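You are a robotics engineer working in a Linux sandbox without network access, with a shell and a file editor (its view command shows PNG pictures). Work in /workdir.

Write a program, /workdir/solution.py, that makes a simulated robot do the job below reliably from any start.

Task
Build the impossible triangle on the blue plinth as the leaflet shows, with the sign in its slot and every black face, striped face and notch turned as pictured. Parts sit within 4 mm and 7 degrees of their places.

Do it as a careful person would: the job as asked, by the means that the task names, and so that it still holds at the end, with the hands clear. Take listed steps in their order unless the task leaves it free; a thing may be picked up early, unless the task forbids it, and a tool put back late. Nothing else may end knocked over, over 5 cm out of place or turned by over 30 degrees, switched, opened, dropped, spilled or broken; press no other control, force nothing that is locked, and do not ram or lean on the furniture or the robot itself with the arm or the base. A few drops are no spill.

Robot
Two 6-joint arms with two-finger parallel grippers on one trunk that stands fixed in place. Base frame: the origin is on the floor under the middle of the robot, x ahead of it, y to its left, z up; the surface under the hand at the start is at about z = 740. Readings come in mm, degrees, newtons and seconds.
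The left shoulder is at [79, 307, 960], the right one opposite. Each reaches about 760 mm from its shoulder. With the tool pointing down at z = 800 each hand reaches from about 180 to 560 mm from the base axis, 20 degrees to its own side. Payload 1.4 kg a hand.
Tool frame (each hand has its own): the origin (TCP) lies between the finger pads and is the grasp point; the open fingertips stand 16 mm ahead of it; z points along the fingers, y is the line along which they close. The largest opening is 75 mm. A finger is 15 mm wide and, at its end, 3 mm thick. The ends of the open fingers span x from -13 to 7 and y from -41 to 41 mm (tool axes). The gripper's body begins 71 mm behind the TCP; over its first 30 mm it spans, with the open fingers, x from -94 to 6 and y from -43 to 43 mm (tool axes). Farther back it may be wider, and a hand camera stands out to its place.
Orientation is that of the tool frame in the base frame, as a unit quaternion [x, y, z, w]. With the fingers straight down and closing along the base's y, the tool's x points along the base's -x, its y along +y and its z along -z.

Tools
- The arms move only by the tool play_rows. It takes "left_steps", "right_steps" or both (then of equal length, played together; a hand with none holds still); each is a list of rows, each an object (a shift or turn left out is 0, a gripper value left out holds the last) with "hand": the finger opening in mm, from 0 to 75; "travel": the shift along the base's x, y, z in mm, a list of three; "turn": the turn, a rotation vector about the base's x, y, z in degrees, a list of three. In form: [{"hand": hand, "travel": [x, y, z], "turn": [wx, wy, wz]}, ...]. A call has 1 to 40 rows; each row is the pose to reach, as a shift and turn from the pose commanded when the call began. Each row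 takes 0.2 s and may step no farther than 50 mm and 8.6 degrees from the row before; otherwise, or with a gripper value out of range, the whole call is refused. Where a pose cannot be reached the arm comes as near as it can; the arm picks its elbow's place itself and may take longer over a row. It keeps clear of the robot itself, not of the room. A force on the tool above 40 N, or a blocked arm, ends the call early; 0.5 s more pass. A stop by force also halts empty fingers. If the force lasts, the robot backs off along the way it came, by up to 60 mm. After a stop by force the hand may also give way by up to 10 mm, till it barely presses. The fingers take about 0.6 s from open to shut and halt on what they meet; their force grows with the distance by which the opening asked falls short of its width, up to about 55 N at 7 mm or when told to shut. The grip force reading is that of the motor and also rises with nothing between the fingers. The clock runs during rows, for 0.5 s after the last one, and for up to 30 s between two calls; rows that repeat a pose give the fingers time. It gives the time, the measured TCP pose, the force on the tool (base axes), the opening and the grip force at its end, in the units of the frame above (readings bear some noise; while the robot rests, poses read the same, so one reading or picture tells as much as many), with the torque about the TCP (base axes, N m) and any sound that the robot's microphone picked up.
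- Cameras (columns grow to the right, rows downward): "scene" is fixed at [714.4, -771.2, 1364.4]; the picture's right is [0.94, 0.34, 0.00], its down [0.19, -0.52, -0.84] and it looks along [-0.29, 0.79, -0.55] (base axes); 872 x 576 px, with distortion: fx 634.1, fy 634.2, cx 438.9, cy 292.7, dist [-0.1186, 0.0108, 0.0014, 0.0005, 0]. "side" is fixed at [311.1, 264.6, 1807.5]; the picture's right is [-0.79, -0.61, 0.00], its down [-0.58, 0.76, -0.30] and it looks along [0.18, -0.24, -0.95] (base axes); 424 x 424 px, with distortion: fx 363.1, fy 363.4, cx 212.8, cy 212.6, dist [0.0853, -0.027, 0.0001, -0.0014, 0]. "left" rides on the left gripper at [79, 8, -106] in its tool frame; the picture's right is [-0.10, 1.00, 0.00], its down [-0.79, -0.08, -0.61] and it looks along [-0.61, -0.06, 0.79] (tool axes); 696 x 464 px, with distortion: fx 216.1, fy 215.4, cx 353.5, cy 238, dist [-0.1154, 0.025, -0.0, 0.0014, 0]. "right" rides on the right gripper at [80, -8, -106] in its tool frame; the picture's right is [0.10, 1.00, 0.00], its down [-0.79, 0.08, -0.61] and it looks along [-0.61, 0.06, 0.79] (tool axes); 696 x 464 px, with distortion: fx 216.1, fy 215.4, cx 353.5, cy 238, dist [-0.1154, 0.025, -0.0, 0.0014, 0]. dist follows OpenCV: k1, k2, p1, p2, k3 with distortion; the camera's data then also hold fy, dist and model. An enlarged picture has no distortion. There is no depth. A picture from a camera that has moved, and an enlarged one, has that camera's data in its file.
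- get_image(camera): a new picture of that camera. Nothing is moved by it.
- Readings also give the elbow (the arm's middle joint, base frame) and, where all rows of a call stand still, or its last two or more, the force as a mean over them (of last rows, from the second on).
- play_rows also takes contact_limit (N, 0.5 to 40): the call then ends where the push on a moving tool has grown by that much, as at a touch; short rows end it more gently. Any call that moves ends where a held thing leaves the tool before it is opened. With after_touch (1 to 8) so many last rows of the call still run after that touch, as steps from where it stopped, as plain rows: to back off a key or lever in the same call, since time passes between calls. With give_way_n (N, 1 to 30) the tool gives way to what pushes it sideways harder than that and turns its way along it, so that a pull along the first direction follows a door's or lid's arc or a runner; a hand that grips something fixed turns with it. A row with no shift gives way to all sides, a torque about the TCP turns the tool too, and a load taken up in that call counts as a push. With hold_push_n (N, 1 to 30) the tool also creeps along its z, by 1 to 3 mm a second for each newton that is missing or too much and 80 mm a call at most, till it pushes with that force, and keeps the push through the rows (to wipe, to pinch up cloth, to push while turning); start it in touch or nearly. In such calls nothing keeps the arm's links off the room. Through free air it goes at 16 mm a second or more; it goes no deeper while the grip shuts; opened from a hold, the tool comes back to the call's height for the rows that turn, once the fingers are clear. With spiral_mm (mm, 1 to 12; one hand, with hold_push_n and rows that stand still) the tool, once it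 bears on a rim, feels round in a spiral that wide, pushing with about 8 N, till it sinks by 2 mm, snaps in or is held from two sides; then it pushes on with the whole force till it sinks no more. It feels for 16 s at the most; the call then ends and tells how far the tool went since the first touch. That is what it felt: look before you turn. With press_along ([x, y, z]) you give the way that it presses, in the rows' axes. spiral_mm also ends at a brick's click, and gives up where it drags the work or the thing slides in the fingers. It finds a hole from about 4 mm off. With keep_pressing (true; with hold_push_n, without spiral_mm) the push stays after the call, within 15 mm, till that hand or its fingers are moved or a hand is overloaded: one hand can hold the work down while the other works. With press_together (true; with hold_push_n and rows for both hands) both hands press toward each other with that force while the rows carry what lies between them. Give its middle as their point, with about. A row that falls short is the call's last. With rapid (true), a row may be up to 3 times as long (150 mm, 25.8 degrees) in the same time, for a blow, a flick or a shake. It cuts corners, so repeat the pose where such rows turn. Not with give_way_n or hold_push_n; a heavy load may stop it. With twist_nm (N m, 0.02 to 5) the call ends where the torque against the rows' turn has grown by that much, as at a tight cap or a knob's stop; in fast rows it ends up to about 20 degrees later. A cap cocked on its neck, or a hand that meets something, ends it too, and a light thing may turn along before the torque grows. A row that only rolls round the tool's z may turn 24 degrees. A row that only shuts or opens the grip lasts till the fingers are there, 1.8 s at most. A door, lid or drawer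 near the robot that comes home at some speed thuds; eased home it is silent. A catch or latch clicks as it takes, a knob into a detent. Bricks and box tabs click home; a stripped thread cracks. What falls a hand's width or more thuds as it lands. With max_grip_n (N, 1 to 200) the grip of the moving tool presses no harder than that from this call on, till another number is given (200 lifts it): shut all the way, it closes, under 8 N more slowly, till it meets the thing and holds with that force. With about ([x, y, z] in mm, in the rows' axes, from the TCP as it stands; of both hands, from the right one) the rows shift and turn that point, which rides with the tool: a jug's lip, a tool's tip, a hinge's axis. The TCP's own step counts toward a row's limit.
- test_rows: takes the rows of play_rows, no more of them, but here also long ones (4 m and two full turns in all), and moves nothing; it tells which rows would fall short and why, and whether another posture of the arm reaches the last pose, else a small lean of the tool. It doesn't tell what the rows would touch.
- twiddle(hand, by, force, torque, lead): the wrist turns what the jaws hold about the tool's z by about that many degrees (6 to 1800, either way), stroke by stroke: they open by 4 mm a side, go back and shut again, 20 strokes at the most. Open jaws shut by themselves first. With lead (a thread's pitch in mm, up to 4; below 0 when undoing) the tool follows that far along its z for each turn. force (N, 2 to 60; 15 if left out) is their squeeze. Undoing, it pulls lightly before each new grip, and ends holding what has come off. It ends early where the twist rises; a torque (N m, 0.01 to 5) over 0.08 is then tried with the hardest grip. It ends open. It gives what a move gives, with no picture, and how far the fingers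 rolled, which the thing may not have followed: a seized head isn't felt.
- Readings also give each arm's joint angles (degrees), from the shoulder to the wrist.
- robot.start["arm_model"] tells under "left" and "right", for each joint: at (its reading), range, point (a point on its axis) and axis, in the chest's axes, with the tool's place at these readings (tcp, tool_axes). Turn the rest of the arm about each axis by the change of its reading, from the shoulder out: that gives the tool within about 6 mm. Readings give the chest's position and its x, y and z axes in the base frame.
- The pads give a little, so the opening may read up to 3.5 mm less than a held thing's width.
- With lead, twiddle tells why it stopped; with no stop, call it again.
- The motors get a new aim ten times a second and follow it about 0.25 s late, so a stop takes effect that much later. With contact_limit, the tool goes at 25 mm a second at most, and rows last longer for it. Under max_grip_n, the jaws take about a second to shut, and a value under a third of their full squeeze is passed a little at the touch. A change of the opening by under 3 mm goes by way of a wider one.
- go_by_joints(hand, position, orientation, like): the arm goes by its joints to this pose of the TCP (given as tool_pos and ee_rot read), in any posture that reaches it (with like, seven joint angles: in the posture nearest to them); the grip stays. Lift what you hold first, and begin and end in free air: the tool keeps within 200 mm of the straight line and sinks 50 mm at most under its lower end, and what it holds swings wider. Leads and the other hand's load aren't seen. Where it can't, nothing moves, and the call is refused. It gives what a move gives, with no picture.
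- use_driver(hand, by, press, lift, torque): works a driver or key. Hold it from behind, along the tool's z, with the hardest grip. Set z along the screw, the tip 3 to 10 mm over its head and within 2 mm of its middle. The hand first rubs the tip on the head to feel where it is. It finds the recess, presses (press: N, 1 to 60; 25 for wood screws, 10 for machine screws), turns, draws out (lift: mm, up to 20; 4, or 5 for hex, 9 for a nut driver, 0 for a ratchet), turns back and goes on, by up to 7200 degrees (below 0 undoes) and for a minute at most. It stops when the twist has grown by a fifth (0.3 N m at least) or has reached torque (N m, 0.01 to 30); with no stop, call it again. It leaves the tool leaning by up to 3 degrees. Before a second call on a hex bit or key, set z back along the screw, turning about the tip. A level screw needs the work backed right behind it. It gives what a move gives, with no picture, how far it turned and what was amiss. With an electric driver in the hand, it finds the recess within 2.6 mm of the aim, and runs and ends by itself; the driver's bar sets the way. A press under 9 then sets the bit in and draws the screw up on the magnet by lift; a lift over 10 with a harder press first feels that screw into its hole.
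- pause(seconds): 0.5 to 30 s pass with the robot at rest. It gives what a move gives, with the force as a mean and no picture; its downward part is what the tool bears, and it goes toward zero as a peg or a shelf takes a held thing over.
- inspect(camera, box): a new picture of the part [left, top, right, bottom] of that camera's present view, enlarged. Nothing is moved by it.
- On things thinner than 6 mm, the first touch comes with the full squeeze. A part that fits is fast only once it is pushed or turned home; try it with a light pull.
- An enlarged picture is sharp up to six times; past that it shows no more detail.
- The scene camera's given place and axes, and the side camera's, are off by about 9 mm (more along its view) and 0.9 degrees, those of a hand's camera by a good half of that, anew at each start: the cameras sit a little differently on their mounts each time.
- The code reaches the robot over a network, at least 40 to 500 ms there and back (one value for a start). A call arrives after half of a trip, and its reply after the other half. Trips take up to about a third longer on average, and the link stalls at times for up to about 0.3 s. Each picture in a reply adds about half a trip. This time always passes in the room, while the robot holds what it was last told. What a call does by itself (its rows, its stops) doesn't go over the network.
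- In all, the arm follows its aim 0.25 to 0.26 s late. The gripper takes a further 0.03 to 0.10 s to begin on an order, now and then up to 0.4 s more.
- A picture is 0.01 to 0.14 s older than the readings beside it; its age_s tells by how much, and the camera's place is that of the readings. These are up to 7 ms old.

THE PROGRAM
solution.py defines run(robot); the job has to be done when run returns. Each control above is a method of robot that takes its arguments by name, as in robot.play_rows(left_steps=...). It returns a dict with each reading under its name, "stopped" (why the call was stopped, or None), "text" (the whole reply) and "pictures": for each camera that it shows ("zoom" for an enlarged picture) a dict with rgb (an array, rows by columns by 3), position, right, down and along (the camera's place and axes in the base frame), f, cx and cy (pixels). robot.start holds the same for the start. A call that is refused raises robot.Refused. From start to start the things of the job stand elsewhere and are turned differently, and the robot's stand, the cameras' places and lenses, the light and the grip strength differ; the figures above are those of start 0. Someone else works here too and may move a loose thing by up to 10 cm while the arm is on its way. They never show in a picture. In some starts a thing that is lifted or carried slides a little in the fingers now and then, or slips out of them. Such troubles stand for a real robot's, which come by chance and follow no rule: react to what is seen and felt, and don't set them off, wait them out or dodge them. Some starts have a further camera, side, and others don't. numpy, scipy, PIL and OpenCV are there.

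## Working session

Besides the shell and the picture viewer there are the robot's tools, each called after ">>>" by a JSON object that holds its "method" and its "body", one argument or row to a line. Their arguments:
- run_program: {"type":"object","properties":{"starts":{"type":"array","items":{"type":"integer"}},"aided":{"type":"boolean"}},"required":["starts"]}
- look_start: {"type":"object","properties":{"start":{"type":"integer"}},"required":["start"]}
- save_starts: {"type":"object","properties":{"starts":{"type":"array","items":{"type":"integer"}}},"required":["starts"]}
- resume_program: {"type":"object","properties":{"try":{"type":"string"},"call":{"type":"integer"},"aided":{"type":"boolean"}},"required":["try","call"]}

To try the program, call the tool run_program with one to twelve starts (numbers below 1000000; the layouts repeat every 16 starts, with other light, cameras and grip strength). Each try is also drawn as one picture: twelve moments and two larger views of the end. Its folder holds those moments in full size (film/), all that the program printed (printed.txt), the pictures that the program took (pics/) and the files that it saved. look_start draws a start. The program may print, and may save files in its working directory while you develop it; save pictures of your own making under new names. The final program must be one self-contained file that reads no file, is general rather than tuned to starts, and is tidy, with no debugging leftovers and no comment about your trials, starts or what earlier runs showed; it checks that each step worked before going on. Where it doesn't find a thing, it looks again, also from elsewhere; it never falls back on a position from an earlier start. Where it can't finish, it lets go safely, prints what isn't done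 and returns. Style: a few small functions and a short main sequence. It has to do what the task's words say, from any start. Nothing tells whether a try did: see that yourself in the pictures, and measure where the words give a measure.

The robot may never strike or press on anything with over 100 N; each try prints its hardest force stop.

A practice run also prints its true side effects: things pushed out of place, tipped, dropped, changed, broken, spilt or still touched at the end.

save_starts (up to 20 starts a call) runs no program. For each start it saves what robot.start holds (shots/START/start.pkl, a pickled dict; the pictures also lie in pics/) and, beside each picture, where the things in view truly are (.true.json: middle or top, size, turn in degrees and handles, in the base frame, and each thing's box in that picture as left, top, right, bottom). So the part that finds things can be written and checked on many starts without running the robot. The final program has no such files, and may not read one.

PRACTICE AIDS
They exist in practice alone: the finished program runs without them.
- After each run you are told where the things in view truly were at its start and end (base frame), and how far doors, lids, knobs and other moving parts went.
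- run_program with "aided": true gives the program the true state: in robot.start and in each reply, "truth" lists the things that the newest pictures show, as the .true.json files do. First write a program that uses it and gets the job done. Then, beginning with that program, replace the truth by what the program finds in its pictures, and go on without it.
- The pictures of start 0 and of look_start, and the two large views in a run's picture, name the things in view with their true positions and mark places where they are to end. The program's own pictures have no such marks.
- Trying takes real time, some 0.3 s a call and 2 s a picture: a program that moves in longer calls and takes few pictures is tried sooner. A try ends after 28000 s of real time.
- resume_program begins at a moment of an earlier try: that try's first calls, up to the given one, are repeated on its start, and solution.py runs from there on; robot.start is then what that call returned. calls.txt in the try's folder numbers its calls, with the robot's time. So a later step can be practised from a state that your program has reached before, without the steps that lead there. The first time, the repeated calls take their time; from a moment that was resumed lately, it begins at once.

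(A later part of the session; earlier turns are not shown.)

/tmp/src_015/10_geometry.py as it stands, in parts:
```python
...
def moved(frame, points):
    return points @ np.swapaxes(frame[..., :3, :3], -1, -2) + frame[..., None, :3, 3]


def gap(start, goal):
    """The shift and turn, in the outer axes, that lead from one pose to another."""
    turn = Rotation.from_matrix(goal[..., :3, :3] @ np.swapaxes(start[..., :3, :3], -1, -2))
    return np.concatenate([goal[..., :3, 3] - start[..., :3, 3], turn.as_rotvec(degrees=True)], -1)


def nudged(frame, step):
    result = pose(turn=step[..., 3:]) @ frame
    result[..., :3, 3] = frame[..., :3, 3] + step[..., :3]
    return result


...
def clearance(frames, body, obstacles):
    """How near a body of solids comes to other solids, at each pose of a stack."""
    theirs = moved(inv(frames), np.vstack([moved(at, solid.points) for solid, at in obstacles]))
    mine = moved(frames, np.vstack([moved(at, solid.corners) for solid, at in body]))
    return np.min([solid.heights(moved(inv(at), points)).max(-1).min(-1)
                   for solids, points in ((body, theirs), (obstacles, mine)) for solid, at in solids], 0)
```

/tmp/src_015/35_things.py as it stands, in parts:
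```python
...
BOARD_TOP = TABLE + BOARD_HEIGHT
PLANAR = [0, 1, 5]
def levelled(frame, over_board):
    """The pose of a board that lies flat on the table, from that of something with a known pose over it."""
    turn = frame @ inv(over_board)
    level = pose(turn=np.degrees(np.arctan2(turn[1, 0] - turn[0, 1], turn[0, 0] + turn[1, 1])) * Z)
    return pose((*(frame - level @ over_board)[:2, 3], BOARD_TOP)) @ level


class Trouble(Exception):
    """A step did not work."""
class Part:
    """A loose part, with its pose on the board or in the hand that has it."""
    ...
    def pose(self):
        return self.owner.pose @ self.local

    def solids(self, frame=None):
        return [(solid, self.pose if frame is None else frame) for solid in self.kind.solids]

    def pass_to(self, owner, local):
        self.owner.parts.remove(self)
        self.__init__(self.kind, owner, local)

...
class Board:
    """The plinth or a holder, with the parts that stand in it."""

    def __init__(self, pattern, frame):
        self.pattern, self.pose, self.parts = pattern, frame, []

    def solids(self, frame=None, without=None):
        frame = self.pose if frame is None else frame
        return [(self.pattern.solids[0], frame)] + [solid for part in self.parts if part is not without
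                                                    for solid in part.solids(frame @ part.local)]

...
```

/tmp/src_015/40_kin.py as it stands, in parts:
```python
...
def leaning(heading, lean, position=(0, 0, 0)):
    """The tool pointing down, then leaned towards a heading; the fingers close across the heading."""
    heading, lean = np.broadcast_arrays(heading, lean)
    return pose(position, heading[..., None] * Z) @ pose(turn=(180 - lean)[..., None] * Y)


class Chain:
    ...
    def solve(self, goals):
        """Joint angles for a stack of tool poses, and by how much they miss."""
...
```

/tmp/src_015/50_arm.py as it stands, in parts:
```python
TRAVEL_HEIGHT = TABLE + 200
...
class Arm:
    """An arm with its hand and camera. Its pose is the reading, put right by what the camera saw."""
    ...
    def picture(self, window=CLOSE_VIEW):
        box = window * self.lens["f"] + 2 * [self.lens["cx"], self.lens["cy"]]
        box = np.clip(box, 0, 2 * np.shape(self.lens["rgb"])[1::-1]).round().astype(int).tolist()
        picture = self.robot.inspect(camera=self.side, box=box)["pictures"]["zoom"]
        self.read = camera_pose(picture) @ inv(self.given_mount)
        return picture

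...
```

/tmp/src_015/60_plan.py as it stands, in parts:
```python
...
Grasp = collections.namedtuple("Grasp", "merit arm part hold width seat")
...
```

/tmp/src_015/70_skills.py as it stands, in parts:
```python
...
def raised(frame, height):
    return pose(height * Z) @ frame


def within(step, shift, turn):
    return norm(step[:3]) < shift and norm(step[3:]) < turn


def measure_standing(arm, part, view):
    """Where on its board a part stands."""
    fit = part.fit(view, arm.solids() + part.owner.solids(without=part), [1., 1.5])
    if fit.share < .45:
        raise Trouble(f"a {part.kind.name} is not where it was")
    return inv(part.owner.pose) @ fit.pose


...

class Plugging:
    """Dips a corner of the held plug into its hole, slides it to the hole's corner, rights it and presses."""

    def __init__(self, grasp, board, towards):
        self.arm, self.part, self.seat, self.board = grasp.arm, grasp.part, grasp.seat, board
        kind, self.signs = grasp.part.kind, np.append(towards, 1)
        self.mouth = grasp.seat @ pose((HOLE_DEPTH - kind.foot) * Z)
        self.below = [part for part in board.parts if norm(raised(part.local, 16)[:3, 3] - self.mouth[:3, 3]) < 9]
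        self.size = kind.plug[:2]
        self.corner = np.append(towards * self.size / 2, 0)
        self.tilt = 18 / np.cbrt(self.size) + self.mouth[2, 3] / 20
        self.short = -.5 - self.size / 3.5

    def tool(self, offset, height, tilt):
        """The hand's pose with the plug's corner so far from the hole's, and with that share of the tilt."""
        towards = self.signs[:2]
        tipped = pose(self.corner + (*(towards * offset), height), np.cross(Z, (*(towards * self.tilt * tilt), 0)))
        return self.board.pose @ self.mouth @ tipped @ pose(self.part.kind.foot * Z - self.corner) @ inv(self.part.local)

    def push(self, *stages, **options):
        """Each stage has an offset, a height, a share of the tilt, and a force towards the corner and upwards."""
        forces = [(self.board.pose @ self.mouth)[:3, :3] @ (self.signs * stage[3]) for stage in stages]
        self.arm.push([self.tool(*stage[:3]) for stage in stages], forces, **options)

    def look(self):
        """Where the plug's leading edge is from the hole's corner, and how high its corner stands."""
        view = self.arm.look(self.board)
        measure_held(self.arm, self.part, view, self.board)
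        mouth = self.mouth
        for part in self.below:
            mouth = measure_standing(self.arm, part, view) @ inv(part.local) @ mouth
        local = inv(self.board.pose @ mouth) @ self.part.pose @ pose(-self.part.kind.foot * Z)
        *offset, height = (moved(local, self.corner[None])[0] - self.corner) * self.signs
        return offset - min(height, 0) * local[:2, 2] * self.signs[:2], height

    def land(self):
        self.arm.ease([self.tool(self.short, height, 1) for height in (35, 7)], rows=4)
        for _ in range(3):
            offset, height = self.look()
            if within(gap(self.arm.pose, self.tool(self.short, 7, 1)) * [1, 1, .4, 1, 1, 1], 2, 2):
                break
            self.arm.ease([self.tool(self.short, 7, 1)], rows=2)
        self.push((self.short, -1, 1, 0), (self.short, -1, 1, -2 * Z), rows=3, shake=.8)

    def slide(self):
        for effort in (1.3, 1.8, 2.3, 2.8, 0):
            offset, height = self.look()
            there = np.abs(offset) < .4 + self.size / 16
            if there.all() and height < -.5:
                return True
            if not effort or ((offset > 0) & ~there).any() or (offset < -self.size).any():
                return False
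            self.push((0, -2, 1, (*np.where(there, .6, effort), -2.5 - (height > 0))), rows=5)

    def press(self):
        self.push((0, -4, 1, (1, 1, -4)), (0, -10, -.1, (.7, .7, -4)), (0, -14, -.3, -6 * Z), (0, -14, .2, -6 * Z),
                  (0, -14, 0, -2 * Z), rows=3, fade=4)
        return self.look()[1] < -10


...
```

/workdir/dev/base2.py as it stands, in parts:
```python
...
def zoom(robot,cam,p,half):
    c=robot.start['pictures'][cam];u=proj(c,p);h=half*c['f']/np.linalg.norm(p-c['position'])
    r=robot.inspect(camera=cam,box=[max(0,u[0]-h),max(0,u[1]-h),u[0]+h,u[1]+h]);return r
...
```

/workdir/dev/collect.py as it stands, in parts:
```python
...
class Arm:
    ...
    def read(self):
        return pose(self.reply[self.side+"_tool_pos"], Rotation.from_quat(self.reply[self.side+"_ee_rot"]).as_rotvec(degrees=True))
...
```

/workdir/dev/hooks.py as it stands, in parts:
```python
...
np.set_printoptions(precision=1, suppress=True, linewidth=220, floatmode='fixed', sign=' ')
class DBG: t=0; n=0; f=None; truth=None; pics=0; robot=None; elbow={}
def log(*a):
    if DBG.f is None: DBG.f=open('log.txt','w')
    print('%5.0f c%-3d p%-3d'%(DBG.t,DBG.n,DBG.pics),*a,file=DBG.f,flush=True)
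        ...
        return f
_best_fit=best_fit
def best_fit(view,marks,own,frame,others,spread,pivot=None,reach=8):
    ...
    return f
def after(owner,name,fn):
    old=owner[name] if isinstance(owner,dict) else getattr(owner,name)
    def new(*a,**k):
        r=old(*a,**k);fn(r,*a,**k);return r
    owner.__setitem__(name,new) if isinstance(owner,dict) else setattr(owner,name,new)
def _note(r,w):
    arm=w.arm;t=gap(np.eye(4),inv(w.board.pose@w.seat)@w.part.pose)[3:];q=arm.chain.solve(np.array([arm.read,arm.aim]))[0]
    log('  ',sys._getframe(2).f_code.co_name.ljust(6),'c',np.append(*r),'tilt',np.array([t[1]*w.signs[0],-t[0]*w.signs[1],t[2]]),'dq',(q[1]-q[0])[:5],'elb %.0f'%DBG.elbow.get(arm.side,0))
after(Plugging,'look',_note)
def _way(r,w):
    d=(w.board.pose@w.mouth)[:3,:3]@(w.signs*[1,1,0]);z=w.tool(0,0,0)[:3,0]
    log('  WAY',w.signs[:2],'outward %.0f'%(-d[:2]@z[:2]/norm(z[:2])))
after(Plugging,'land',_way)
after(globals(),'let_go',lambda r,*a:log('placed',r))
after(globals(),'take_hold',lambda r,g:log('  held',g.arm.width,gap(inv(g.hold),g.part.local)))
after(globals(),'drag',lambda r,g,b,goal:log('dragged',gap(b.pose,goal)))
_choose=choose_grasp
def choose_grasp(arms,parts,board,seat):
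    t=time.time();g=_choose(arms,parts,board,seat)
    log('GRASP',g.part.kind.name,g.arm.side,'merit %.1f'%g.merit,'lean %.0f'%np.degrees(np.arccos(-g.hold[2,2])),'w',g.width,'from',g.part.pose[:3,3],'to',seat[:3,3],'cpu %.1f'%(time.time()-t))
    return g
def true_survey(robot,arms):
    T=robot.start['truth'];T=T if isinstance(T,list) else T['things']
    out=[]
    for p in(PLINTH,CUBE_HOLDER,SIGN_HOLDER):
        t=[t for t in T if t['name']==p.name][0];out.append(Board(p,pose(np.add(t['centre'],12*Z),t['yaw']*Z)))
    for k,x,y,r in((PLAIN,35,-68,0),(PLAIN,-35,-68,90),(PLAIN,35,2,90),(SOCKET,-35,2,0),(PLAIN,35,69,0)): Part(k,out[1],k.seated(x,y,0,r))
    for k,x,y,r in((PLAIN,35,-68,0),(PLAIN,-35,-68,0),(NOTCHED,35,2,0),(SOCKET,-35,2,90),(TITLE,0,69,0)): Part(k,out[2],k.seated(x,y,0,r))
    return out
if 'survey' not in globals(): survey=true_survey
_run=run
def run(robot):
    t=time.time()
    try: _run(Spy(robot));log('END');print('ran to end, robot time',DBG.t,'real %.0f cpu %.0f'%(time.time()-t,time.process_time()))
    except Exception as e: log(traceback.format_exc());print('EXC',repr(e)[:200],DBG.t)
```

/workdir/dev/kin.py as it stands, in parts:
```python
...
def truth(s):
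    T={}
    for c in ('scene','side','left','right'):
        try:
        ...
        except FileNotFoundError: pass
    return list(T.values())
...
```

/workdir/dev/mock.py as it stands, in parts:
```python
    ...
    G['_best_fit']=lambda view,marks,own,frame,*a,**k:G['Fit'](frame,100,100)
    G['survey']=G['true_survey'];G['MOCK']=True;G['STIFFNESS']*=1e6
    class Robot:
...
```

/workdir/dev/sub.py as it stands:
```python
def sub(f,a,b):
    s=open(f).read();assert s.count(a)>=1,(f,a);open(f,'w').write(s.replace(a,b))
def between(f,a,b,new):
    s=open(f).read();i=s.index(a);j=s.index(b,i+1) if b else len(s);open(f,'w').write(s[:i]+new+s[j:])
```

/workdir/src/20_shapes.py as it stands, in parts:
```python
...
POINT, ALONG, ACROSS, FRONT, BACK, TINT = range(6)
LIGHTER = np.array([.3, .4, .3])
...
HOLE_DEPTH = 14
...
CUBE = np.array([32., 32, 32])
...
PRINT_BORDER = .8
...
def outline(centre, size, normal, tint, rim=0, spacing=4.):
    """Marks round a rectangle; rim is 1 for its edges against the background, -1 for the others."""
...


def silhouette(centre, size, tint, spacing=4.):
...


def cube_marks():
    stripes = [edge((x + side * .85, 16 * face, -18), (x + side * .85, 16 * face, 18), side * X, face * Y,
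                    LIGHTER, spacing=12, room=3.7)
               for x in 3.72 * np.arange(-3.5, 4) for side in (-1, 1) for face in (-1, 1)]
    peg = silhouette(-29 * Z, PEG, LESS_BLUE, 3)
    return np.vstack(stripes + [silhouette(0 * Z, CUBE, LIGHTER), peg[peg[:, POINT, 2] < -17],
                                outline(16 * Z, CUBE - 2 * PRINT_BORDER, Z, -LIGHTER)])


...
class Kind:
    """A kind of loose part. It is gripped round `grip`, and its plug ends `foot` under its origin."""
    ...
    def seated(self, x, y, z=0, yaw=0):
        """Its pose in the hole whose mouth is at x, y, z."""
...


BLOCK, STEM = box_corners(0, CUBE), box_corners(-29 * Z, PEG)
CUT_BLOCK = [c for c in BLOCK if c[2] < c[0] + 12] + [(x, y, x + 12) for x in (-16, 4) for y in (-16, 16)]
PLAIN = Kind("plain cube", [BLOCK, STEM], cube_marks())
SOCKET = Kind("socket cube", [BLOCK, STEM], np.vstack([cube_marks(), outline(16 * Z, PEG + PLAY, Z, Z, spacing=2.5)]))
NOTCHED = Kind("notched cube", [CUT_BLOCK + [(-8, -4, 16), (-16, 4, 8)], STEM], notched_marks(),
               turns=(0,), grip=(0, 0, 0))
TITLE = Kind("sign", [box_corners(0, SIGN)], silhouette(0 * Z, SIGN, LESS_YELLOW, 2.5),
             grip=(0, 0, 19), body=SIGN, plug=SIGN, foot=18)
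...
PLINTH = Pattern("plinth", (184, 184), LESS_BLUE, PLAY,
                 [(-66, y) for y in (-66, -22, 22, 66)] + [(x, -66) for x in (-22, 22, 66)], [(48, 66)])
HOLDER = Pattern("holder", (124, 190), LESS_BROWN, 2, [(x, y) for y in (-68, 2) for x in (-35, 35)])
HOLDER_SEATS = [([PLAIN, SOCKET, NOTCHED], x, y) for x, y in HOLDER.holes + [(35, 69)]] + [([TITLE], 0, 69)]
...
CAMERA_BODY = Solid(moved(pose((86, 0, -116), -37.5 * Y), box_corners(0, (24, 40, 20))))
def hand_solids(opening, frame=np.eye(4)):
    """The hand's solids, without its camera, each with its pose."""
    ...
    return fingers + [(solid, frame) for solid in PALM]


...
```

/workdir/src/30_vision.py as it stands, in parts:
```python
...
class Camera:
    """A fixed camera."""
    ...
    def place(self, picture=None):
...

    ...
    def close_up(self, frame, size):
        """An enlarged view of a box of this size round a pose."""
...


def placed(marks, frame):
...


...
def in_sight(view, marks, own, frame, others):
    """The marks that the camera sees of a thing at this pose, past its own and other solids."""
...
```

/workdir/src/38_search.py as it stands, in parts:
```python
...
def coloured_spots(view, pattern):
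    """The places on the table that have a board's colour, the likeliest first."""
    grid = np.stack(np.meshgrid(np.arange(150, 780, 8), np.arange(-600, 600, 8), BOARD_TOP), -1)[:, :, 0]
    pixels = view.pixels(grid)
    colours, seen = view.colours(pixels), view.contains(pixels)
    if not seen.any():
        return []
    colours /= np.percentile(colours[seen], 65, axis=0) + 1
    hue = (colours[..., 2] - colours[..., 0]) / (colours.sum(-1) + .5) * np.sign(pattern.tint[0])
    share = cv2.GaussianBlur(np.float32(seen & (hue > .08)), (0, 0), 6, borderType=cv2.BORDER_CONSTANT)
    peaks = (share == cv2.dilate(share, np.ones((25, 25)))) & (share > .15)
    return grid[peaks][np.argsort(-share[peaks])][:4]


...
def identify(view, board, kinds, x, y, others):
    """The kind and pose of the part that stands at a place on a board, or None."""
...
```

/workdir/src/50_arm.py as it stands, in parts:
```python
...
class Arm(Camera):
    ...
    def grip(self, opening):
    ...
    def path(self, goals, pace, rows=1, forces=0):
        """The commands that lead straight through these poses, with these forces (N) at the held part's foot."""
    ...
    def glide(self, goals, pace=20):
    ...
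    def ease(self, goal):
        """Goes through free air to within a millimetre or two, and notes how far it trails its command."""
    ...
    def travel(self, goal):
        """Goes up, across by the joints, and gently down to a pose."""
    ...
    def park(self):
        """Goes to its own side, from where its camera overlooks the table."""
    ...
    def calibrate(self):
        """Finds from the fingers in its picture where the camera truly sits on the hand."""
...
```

```bash
cd /workdir && python3 - <<'E'
import sys;sys.path.insert(0,'dev')
from sub import *
f='src/38_search.py'
sub(f,"(0, 0), 6, b","(0, 0), 9, b");sub(f,"share > .15","share > .1")
f='src/60_plan.py'
between(f,"Grasp =",None,'''Grasp = collections.namedtuple("Grasp", "merit arm part hold width goal")
LEANS = np.arange(0, 51, 5)
SPARE_OPENING = 18
UNUSABLE = -100


def ease_of(arm, tools, opening, obstacles):
    """Rates tool poses by the reach and the room that they leave."""
    spare = arm.chain.spare(nudged(tools, -arm.bias))
    room = np.zeros(len(tools))
    if (spare > 4).any():
        room[spare > 4] = clearance(tools[spare > 4], hand_solids(opening) + [(CAMERA_BODY, np.eye(4))], obstacles)
    return np.where(room > 1.5, -150 / np.clip(spare, 4, 60) - 20 / np.clip(room, 1.5, 12), UNUSABLE)


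def choose_grasp(arms, parts, goals, obstacles):
    """The best way to bring one of these parts to one of these poses."""
    grasps, kind = [], parts[0].kind
    for arm, heading in itertools.product(arms, range(0, 360, 90)):
        holds = leaning(heading, LEANS, kind.grip)
        width = kind.body[0 if heading % 180 else 1]
        placing = np.array([ease_of(arm, goal @ holds, width + SPARE_OPENING, obstacles) for goal in goals])
        for part in parts if placing.max() > UNUSABLE else []:
            picking = ease_of(arm, part.pose @ holds, width + SPARE_OPENING, part.owner.solids(without=part))
            merits = placing + picking - np.abs(LEANS - 12) / 8
            goal, lean = np.unravel_index(merits.argmax(), merits.shape)
            grasps.append(Grasp(merits.max(), arm, part, holds[lean], width, goals[goal]))
    best = max(grasps, key=lambda grasp: grasp.merit, default=None)
    if best is None or best.merit <= UNUSABLE:
        raise Trouble(f"no hand can bring a {kind.name} to its place")
    return best
''')
f='src/70_skills.py'
between(f,"def measure_standing(","class Plugging",'''def measure(arm, part, others, spread):
    """A part's pose on its board or in the hand, from an enlarged picture."""
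    fit = part.fit(arm.close_up(part.pose @ pose(-8 * Z), (64, 64, 72)), hand_solids(arm.width, arm.pose) + others, spread)
    if fit.share < .45:
        raise Trouble(f"the {part.kind.name} is not where it should be")
    return inv(part.owner.pose) @ fit.pose


def steer(arm, board, goal, tolerance):
    """Brings the hand by sight to a pose over a board."""
    for _ in range(4):
        arm.ease(board.pose @ goal)
        arm.look(board)
        miss = gap(arm.pose, board.pose @ goal) * [1, 1, .7, 1, 1, 1]
        if within(miss, tolerance, tolerance):
            return
    if not within(miss, 2 * tolerance, 2 * tolerance):
        raise Trouble(f"the {arm.name} hand does not get to its place")


def take_hold(grasp):
    """Brings the hand round a part and shuts it."""
    arm, part, board = grasp.arm, grasp.part, grasp.part.owner
    arm.opening = grasp.width + SPARE_OPENING
    arm.travel(raised(part.pose @ grasp.hold, 85))
    arm.look(board)
    steer(arm, board, raised(part.local @ grasp.hold, 48), 5)
    measure(arm, part, board.solids(without=part), [1., 1.5])
    steer(arm, board, part.local @ grasp.hold, 2.5)
    arm.grip(0)
    if abs(arm.width - grasp.width) > 3:
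        raise Trouble(f"the fingers missed the {part.kind.name}")
    arm.look(board)


def pick(grasp):
    arm, part = grasp.arm, grasp.part
    take_hold(grasp)
    part.pass_to(arm, inv(arm.pose) @ part.pose)
    arm.push([raised(arm.pose, height) for height in (25, 65)])


def let_go(arm):
    arm.grip(min(arm.width + SPARE_OPENING, 75))
    arm.glide([raised(arm.pose, 55)], 12)


''')
between(f,"class Plugging",None,'''class Plugging:
    """Dips a corner of the held plug into its hole, slides it to the hole's corner, rights it and presses."""

    def __init__(self, part, board, seat, towards):
        self.arm, self.part, self.board, self.signs = part.owner, part, board, np.append(towards, 1)
        self.mouth = seat @ pose((HOLE_DEPTH - part.kind.foot) * Z)
        self.below = [other for other in board.parts if norm(gap(raised(other.local, 16), self.mouth)[:3]) < 9]
        self.size = part.kind.plug[:2]
        self.corner = np.append(towards * self.size / 2, 0)
        self.tilt = 18 / np.cbrt(self.size) + self.mouth[2, 3] / 25
        self.short = -.5 - self.size / 3.5

    def tool(self, offset, height, tilt):
        """The hand over the board, with the plug's corner so far from the hole's and with that share of the tilt."""
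        towards = self.signs[:2]
        tipped = pose(self.corner + (*(towards * offset), height), np.cross(Z, (*(towards * self.tilt * tilt), 0)))
        return self.mouth @ tipped @ pose(self.part.kind.foot * Z - self.corner) @ inv(self.part.local)

    def push(self, *stages, **options):
        """Each stage has an offset, a height, a share of the tilt, and a force towards the corner and upwards."""
        forces = [(self.board.pose @ self.mouth)[:3, :3] @ (self.signs * stage[3]) for stage in stages]
        self.arm.push([self.board.pose @ self.tool(*stage[:3]) for stage in stages], forces, **options)

    def look(self):
        """How far the plug's leading edge is from the hole's corner, and how high its lowest corner stands."""
        view, mouth = self.arm.look(self.board), self.board.pose @ self.mouth
        self.part.local = measure(self.arm, self.part, self.board.solids(), [.3, .6])
        for part in self.below:
            mouth = part.fit(view, self.arm.solids(), [1., 1.5]).pose @ inv(part.pose) @ mouth
        local = inv(mouth) @ self.part.pose @ pose(-self.part.kind.foot * Z)
        *offset, height = (moved(local, self.corner[None])[0] - self.corner) * self.signs
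        return offset - min(height, 0) * local[:2, 2] * self.signs[:2], height

    def land(self):
        steer(self.arm, self.board, self.tool(self.short, 52, 1), 6)
        self.part.local = measure(self.arm, self.part, self.board.solids(), [1., 2.])
        steer(self.arm, self.board, self.tool(self.short, 7, 1), 2.5)
        self.push((self.short, -1, 1, 0), (self.short, -1, 1, -2 * Z), rows=3, shake=.8)

    def slide(self):
        for turn in range(4):
            offset, height = self.look()
            there = offset > -self.size / 16 - .5 * turn - (height < -2.5)
            if (offset > 2.5 + self.size / 16).any() or (offset < -self.size).any() or turn == 3 and not there.all():
                return False
            if there.all() and height < -.5:
                return True
            self.push((0, -2, 1, (*np.where(there, .7, 1.5 + .4 * turn), -2.5 - (height > 0))), rows=5)
        return False

    def press(self):
        self.push((0, -4, 1, (1.3, 1.3, -3)), (0, -10, -.1, (.7, .7, -4)), (0, -14, -.3, -6 * Z), (0, -14, .2, -6 * Z),
                  (0, -14, 0, -2 * Z), rows=3, fade=4)
        return self.look()[1] < -8


def plug_in(part, board, seat):
    arm = part.owner
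    arm.travel(raised(board.pose @ seat @ inv(part.local), 90))
    part.local = measure(arm, part, [], [2., 4.])
    arm.look(board)
    ways = [Plugging(part, board, seat, np.array(towards)) for towards in itertools.product((-1, 1), repeat=2)]
    merits = ease_of(arm, board.pose @ [way.tool(0, 0, 1) for way in ways], arm.width, board.solids())
    for _ in range(4):
        way = ways[merits.argmax()]
        merits[merits.argmax()] -= 1
        way.land()
        if way.slide() and way.press():
            part.pass_to(board, seat)
            return
        arm.push([raised(arm.pose, 45)])
    raise Trouble(f"the {part.kind.name} does not go in")


def drag(arm, board, goal):
    """Slides a board by a part that stands in it and is held."""
    hold, lead = inv(board.pose) @ arm.pose, np.zeros(6)
    for _ in range(4):
        arm.push([nudged(goal @ hold, lead)], -Z, rows=8, shake=.5)
        board.pose = levelled(arm.pose, hold)
        arm.look(board)
        if within(gap(board.pose, goal), 12, 12):
            break
        lead += np.clip(gap(board.pose @ hold, goal @ hold), -25, 25)
    arm.push([board.pose @ hold], -2 * Z, fade=6, shake=.8)
''')
E
cat > src/80_bench.py <<'E'
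# ---------------------------------------------------------------- knowing where everything is

class Bench:
    """The arms, the cameras and the boards."""

    def __init__(self, robot):
        self.arms = [Arm(robot, name) for name in ("left", "right")]
        self.cameras = [Camera(robot, name) for name in ("side", "scene") if name in robot.start["pictures"]] + self.arms
        self.plinth, self.holders = Board(PLINTH), [Board(HOLDER), Board(HOLDER)]
        for holder, (x, y) in itertools.product(self.holders, HOLDER.holes):
            Part(PLAIN, holder, PLAIN.seated(x, y))

    def use(self, arm):
        """Gets the other arm out of this one's way."""
        for other in self.arms:
            if other is not arm:
                other.park()
        return arm

    def locate(self, board):
        """Searches one camera's view after another for a board."""
        taken = [other.pose[:3, 3] for other in [self.plinth] + self.holders if other is not board and other.pose is not None]
        hands = [solid for arm in self.arms for solid in arm.solids()]
        for camera in self.cameras:
            for spot in coloured_spots(camera.view(), board.pattern):
                if all(norm(spot - other) > 120 for other in taken):
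                    view = camera.close_up(pose(spot), (270, 270, 90))
                    fit = fit_any_turn(view, board, spot, hands)
                    if fit.share > .6 and fit.found > 80:
                        board.pose = levelled(camera.place(), inv(fit.pose) @ camera.place())
                        return
        raise Trouble(f"no camera shows the {board.pattern.name}")

    def overlook(self, board):
        """Has the nearer hand look at a board from above."""
        arm = self.use(min(self.arms, key=lambda arm: norm(arm.chain.points[0] - board.pose[:3, 3])))
        x, y, _ = board.pose[:3, 3] - arm.chain.points[0]
        heading = np.degrees(np.arctan2(y, x))
        arm.travel(pose((*board.pose[:2, 3], TRAVEL_HEIGHT), heading * Z) @ leaning(0, 25, -40 * X))
        arm.look(board)
        return arm

    def take_stock(self, holder):
        """Sees which part stands where on a holder, and how it is turned."""
        arm = self.overlook(holder)
        view = arm.close_up(raised(holder.pose, 20), (110, 180, 50))
        for kinds, x, y in 2 * HOLDER_SEATS[::-1]:
            holder.parts = [part for part in holder.parts if norm(part.local[:2, 3] - (x, y)) > 15]
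            found = identify(view, holder, kinds, x, y, arm.solids() + holder.solids())
            if found:
                Part(found[0], holder, found[1])

    def survey(self):
        for arm in self.arms:
            arm.park()
            arm.calibrate()
        for board in [self.plinth] + self.holders:
            self.locate(board)
        for holder in self.holders:
            self.take_stock(holder)

    def free_place(self, wanted):
        """The pose nearest to a place that the plinth can slide to without touching a holder."""
        start, others = self.plinth.pose, [holder.solids()[0] for holder in self.holders]
        shifts = (wanted - start[:3, 3]) + [(x, y, 0) for x in range(-150, 151, 15) for y in range(-90, 91, 15)]
        rooms = [clearance(pose(shifts * share) @ start, self.plinth.solids(np.eye(4))[:1], others) for share in np.linspace(0, 1, 6)]
        shifts = np.vstack([shifts[np.min(rooms, 0) >= min(25, rooms[0][0])], 0 * Z])
        return pose(shifts[norm(start[:3, 3] + shifts - wanted, axis=1).argmin()]) @ start
E
cat > src/90_main.py <<'E'
# ---------------------------------------------------------------- the job

STEPS = [(TITLE, 48, 66, 0), (SOCKET, 66, -66, 0), (PLAIN, -66, -66, 0), (PLAIN, -66, 66, 0), (PLAIN, -66, 22, 0),
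         (PLAIN, -66, -22, 0), (PLAIN, -22, -66, 0), (PLAIN, 22, -66, 0), (SOCKET, 66, -66, 44), (NOTCHED, 66, -66, 88)]
WITHIN_REACH = np.array([440, 10, BOARD_TOP])


def run(robot):
    bench = Bench(robot)
    bench.survey()
    plinth = bench.plinth
    for index, (kind, *place) in enumerate(STEPS):
        parts = [part for holder in bench.holders for part in holder.parts if part.kind is kind]
        grasp = choose_grasp(bench.arms, parts, plinth.pose @ kind.seated(*place) @ kind.symmetries, plinth.solids())
        arm, part = bench.use(grasp.arm), grasp.part
        pick(grasp)
        plug_in(part, plinth, inv(plinth.pose) @ grasp.goal)
        if index == 1:
            home = plinth.pose
            drag(arm, plinth, bench.free_place(WITHIN_REACH))
        if index == 7:
            drag(arm, plinth, home)
        let_go(arm)
        arm.look(plinth)
        log('placed', gap(part.local, measure(arm, part, plinth.solids(without=part), [1., 1.5])))
    bench.use(None)
E
python3 - <<'E'
import sys;sys.path.insert(0,'dev')
from sub import *
sub('src/35_things.py',"def __init__(self, pattern, frame):\n        self.pattern, self.pose, self.parts = pattern, frame, []","def __init__(self, pattern):\n        self.pattern, self.pose, self.parts = pattern, None, []")
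f='dev/hooks.py'
between(f,"def _note(","_run=run",'''def _note(r,w):
    arm=w.arm;t=gap(np.eye(4),inv(w.board.pose@w.mouth)@w.part.pose)[3:];q=arm.chain.solve(np.array([arm.read,arm.aim]))[0]
    log('  ',sys._getframe(2).f_code.co_name.ljust(6),'c',np.append(*r),'tilt',np.array([t[1]*w.signs[0],-t[0]*w.signs[1],t[2]]),'dq',(q[1]-q[0])[:5],'elb %.0f'%DBG.elbow.get(arm.name,0))
after(Plugging,'look',_note)
def _way(r,w):
    d=w.mouth[:3,:3]@(w.signs*[1,1,0]);z=w.tool(0,0,0)[:3,0]
    log('  WAY',w.signs[:2],'outward %.0f'%(-d[:2]@z[:2]/norm(z[:2])))
after(Plugging,'land',_way)
after(globals(),'take_hold',lambda r,g:log('  held',g.arm.width,gap(g.arm.pose,g.part.pose@g.hold)))
after(globals(),'drag',lambda r,a,b,goal:log('dragged',gap(b.pose,goal),b.pose[:2,3]))
after(globals(),'steer',lambda r,a,b,goal,t:log('  steer',t,gap(a.pose,b.pose@goal),'lag',a.lag[:3]))
after(globals(),'choose_grasp',lambda g,*a:log('GRASP',g.part.kind.name,g.arm.name,'merit %.1f'%g.merit,'lean %.0f'%np.degrees(np.arccos(-g.hold[2,2])),'w',g.width))
after(globals(),'fit_any_turn',lambda f,v,b,spot,o:log(' any',b.pattern.name,spot,f.found,f.shown,'%.2f'%f.share,gap(np.eye(4),f.pose)))
after(Bench,'locate',lambda r,s,b:log('LOCATED',b.pattern.name,gap(np.eye(4),b.pose)[PLANAR]))
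after(Bench,'take_stock',lambda r,s,b:log('STOCK',*sorted('%s(%.0f,%.0f,%.0f)'%(p.kind.name[:2],*gap(np.eye(4),p.local)[PLANAR]) for p in b.parts)))
_fine=fine_fit
def fine_fit(view,marks,own,frame,others,*a,**k):
    f=_fine(view,marks,own,frame,others,*a,**k)
    if 'identify' in(sys._getframe(1).f_code.co_name,sys._getframe(2).f_code.co_name): DBG.ids.append('%d/%d'%(f.score,f.shown));_dump(view,marks,own,frame,others,f)
    return f
def _id(r,v,b,kinds,x,y,o): log('  ident',x,y,*DBG.ids);DBG.ids.clear()
after(globals(),'identify',_id)
def true_survey(s):
    T=s.arms[0].robot.start['truth'];T=T if isinstance(T,list) else T['things']
    for a in s.arms: a.park();a.calibrate()
    for b,n in zip([s.plinth]+s.holders,('plinth','cube holder','sign holder')):
        t=[t for t in T if t['name']==n][0];b.pose=pose(np.add(t['centre'],12*Z),t['yaw']*Z);b.parts=[]
    for k,x,y,r in((PLAIN,35,-68,0),(PLAIN,-35,-68,90),(PLAIN,35,2,90),(SOCKET,-35,2,0),(PLAIN,35,69,0)): Part(k,s.holders[0],k.seated(x,y,0,r))
    for k,x,y,r in((PLAIN,35,-68,0),(PLAIN,-35,-68,0),(NOTCHED,35,2,0),(SOCKET,-35,2,90),(TITLE,0,69,0)): Part(k,s.holders[1],k.seated(x,y,0,r))
''')
sub(f,"elbow={}","elbow={}; ids=[]")
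between(f,"_best_fit=best_fit","def after(",'''def _dump(view,marks,own,frame,others,f):
    os.makedirs('d',exist_ok=True)
    with open(f'd/{DBG.pics:03d}.fit','ab') as o: pickle.dump(dict(eye=view.eye,axes=view.axes,marks=placed(in_sight(view,marks,own,f.pose,others),f.pose).astype('f4'),frame=frame,pose=f.pose,found=f.found,shown=f.shown,n=len(marks),others=[(s.corners,a) for s,a in others]),o)
_best_fit=best_fit
def best_fit(view,marks,own,frame,others,spread,pivot=None,reach=8):
    f=_best_fit(view,marks,own,frame,others,spread,pivot,reach);_dump(view,marks,own,frame,others,f)
    log('    fit',len(marks),f.found,f.shown,'%.2f'%f.share,gap(frame,f.pose))
    return f
''')
f='dev/mock.py'
sub(f,"G['survey']=G['true_survey']","G['Bench'].survey=G['true_survey']")
E
dev/build.sh dev/hooks.py && python3 dev/mock.py 0 12 && grep -hE "GRASP|dragged" /tmp/mock{0,12}/log.txt | cut -c16-100
cat > dev/surv.py <<'E'
"""Offline board search on the saved starts, with a made-up zoom."""
import sys,glob,time;sys.path.insert(0,'dev')
from kin import start,truth
exec('\n'.join(open(f).read() for f in sorted(glob.glob('src/[1-8]*.py'))))
np.set_printoptions(precision=0,suppress=True)
class R:
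    def __init__(r,s): r.start=start(s)
    def get_image(r,camera): return r.start
    def inspect(r,camera,box):
        p=dict(r.start['pictures'][camera]);h,w=p['rgb'].shape[:2];k=min(w/(box[2]-box[0]),h/(box[3]-box[1]))
        K=np.array([[p['f'],0,p['cx']],[0,p['fy'],p['cy']],[0,0,1]]);N=np.array([[p['f']*k,0,(p['cx']-box[0])*k],[0,p['f']*k,(p['cy']-box[1])*k],[0,0,1]])
        p['rgb']=cv2.remap(p['rgb'],*cv2.initUndistortRectifyMap(K,np.array(p.pop('dist')),None,N,(w,h),5),2);p.update(f=N[0,0],fy=N[0,0],cx=N[0,2],cy=N[1,2]);return {'pictures':{'zoom':p}}
_f=fit_any_turn;L=[]
def fit_any_turn(*a): f=_f(*a);L.append('%.2f'%f.share);return f
for s in map(int,sys.argv[2:]):
    T=truth(s);T=T if isinstance(T,list) else T['things'];T=[t for t in T if 'holder' in t['name'] or t['name']=='plinth']
    for c in sys.argv[1].split(','):
        b=Bench(R(s));b.cameras=[x for x in b.cameras if x.name==c];o=[];t0=time.time()
        for bd in[b.plinth]+b.holders:
            try: b.locate(bd);t=min(T,key=lambda t:norm(bd.pose[:3,3]-t['centre']));o.append(t['name'][0]+str(gap(pose(t['centre'],t['yaw']*Z),bd.pose)[PLANAR].round().astype(int).tolist()))
            except Trouble: o.append('--')
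        print(s,c,*o,*L,'%.0fs'%(time.time()-t0));L.clear()
E
python3 dev/surv.py scene $(seq 0 15)
```

```text
995 lines
ran to end, robot time 580.8000000000018 real 8 cpu 9
ran to end, robot time 589.4000000000019 real 8 cpu 17
 GRASP sign right merit -16.6 lean 35 w 50.0
 GRASP socket cube left merit -9.1 lean 15 w 32.0
 dragged [ 0.0 -0.0  0.0  0.0  0.0  0.0] [ 440.0   10.0]
 GRASP plain cube left merit -8.9 lean 15 w 32.0
 GRASP plain cube left merit -11.6 lean 30 w 32.0
 GRASP plain cube left merit -11.1 lean 20 w 32.0
 GRASP plain cube left merit -10.9 lean 15 w 32.0
 GRASP plain cube right merit -10.8 lean 25 w 32.0
 GRASP plain cube right merit -10.5 lean 15 w 32.0
 dragged [ 0.0  0.0  0.0  0.0  0.0 -0.0] [ 509.0   24.0]
 GRASP socket cube right merit -10.0 lean 20 w 32.0
 GRASP notched cube right merit -18.1 lean 20 w 32.0
 GRASP sign right merit -15.5 lean 30 w 6.0
 GRASP socket cube right merit -9.3 lean 15 w 32.0
 dragged [ 0.0  0.0  0.0  0.0  0.0  0.0] [ 440.0   10.0]
 GRASP plain cube left merit -9.5 lean 15 w 32.0
 GRASP plain cube left merit -11.2 lean 30 w 32.0
 GRASP plain cube left merit -12.2 lean 30 w 32.0
 GRASP plain cube left merit -12.7 lean 40 w 32.0
 GRASP plain cube right merit -10.7 lean 20 w 32.0
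 GRASP plain cube right merit -10.2 lean 15 w 32.0
 dragged [ 0.0  0.0  0.0  0.0  0.0  0.0] [ 520.0    9.0]
 GRASP socket cube left merit -10.1 lean 25 w 32.0
 GRASP notched cube right merit -14.7 lean 20 w 32.0
0 scene p[-6, -1, 1] s[-5, -3, 0] -- 1.00 0.62 0.42 0.03 8s
1 scene p[5, -3, 1] s[7, 2, 0] -- 0.98 0.67 0.47 0.13 7s
2 scene p[-5, 11, 0] -- -- 0.98 0.58 0.47 0.04 0.58 0.48 0.05 14s
3 scene p[-3, -9, 1] s[-3, -11, 0] -- 0.97 0.61 0.54 6s
4 scene p[-13, 2, 1] -- -- 0.99 0.54 0.57 0.53 0.56 9s
5 scene p[15, -5, 0] -- -- 0.92 0.56 0.22 0.56 0.23 10s
6 scene p[8, -3, -1] s[5, 1, -2] -- 0.81 0.62 0.49 6s
7 scene p[5, 3, 0] s[1, 6, 0] -- 0.99 0.65 0.53 0.10 0.00 10s
8 scene p[-12, 8, 1] s[-6, 10, 1] c[-19, 10, 1] 0.99 0.66 0.64 5s
9 scene -- s[3, 2, 0] -- 0.51 0.64 0.42 6s
10 scene p[8, 3, -1] -- -- 0.92 0.58 0.49 0.59 0.49 10s
11 scene p[-6, -9, 0] s[-9, -8, 0] -- 0.99 0.65 0.52 5s
12 scene -- -- -- 0.42 0.43 0.43 0.44 0.42 11s
13 scene p[-18, 9, 1] -- -- 1.00 0.58 0.51 0.04 0.59 0.51 0.04 15s
14 scene p[-11, 3, -1] c[-9, 2, -1] -- 0.91 0.55 0.61 0.54 7s
15 scene p[8, 14, 0] s[8, 13, 0] -- 1.00 0.71 0.56 5s
```

```bash
cd /workdir && python3 - <<'E'
import sys;sys.path.insert(0,'dev')
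from sub import *
sub('src/20_shapes.py','PLAIN = Kind(','SOME_CUBE = Kind("cube", [BLOCK, STEM], np.vstack([silhouette(0 * Z, CUBE, LIGHTER), TOP_FACE]))\nPLAIN = Kind(')
sub('src/20_shapes.py',''' peg[peg[:, POINT, 2] < -17],
                                outline(16 * Z, CUBE - 2 * PRINT_BORDER, Z, -LIGHTER)])''',' peg[peg[:, POINT, 2] < -17], TOP_FACE])')
sub('src/20_shapes.py','BLOCK, STEM = ','TOP_FACE = outline(16 * Z, CUBE - 2 * PRINT_BORDER, Z, -LIGHTER)\nBLOCK, STEM = ')
sub('src/80_bench.py','Part(PLAIN, holder, PLAIN.seated','Part(SOME_CUBE, holder, SOME_CUBE.seated')
E
(python3 dev/surv.py side $(seq 0 15) > /tmp/side.txt &) ; python3 dev/surv.py scene $(seq 0 15); sleep 3; cat /tmp/side.txt; python3 - <<'E'
import cv2,numpy as np,glob
cv2.imwrite('view/a.png',np.hstack([cv2.resize(cv2.imread(f'shots/{s}/pics/000_scene.png'),(520,345),interpolation=3) for s in(5,9,12)]))
E
```

```text
0 scene p[-6, -1, 1] s[-5, -3, 0] -- 1.00 0.62 0.46 0.06 8s
1 scene p[5, -3, 1] s[7, 2, 0] -- 0.98 0.67 0.49 0.07 7s
2 scene p[-5, 11, 0] -- -- 0.97 0.53 0.47 0.04 0.51 0.47 0.05 14s
3 scene p[-3, -9, 1] s[-3, -10, 0] -- 0.98 0.64 0.54 6s
4 scene p[-13, 2, 1] c[-15, 0, 1] -- 0.98 0.69 0.59 6s
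5 scene p[15, -5, 0] -- -- 0.91 0.56 0.23 0.57 0.22 10s
6 scene p[8, -3, -1] s[5, 1, -2] -- 0.81 0.62 0.49 6s
7 scene p[5, 3, 0] s[3, 6, 0] c[5, 5, 0] 0.99 0.65 0.63 5s
8 scene p[-12, 9, 1] s[-6, 10, 1] c[-19, 11, 1] 0.99 0.67 0.66 5s
9 scene -- s[3, 1, 0] -- 0.51 0.64 0.53 6s
10 scene p[8, 3, -1] -- -- 0.92 0.59 0.52 0.59 0.52 9s
11 scene p[-6, -9, 0] s[-9, -8, 0] c[-10, -9, 0] 0.99 0.64 0.62 5s
12 scene -- -- -- 0.42 0.52 0.46 0.52 0.46 11s
13 scene p[-17, 9, 1] -- -- 1.00 0.59 0.51 0.12 0.59 0.50 0.05 13s
14 scene p[-11, 3, -1] c[-9, 3, -1] -- 0.91 0.55 0.64 0.54 7s
15 scene p[8, 14, 0] s[8, 14, 0] -- 1.00 0.79 0.58 5s
0 side p[-1, 1, 0] -- -- 0.98 0.58 0.47 0.10 0.57 0.49 0.37 12s
1 side p[11, 2, 1] s[9, 6, 1] -- 0.95 0.73 0.57 0.00 6s
2 side p[4, -4, 0] s[-2, 1, 0] -- 0.97 0.65 0.43 5s
3 side p[2, -9, 0] s[2, -6, 0] -- 0.92 0.80 0.56 5s
4 side p[-8, -12, 0] s[-1, -6, 0] -- 0.90 0.79 0.56 5s
5 side p[6, 5, 1] c[2, 5, 0] -- 0.97 0.56 0.61 0.58 7s
6 side p[2, 3, 0] s[1, 3, 0] -- 0.92 0.67 0.49 5s
7 side p[-3, -2, 0] s[8, -7, 1] -- 0.90 0.71 0.59 5s
8 side p[3, 0, 1] c[-6, 7, 1] -- 0.90 0.58 0.62 0.58 7s
9 side p[28, -3, 0] -- -- 0.98 0.53 0.51 0.53 0.51 9s
10 side p[11, 5, 0] s[7, 2, 0] c[2, 5, 0] 0.89 0.80 0.64 5s
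11 side p[-10, -3, -1] s[-19, 10, 0] -- 0.91 0.50 0.65 0.50 7s
12 side p[15, -7, 0] -- -- 0.92 0.51 0.43 0.54 0.43 9s
13 side p[-3, -1, 0] s[-4, 2, 1] -- 0.93 0.64 0.54 5s
14 side p[13, 18, 0] s[6, 1, 1] c[12, 2, 0] 0.93 0.66 0.63 5s
15 side p[4, 2, 0] s[0, 3, 0] c[-2, 5, 0] 0.92 0.64 0.64 5s
```

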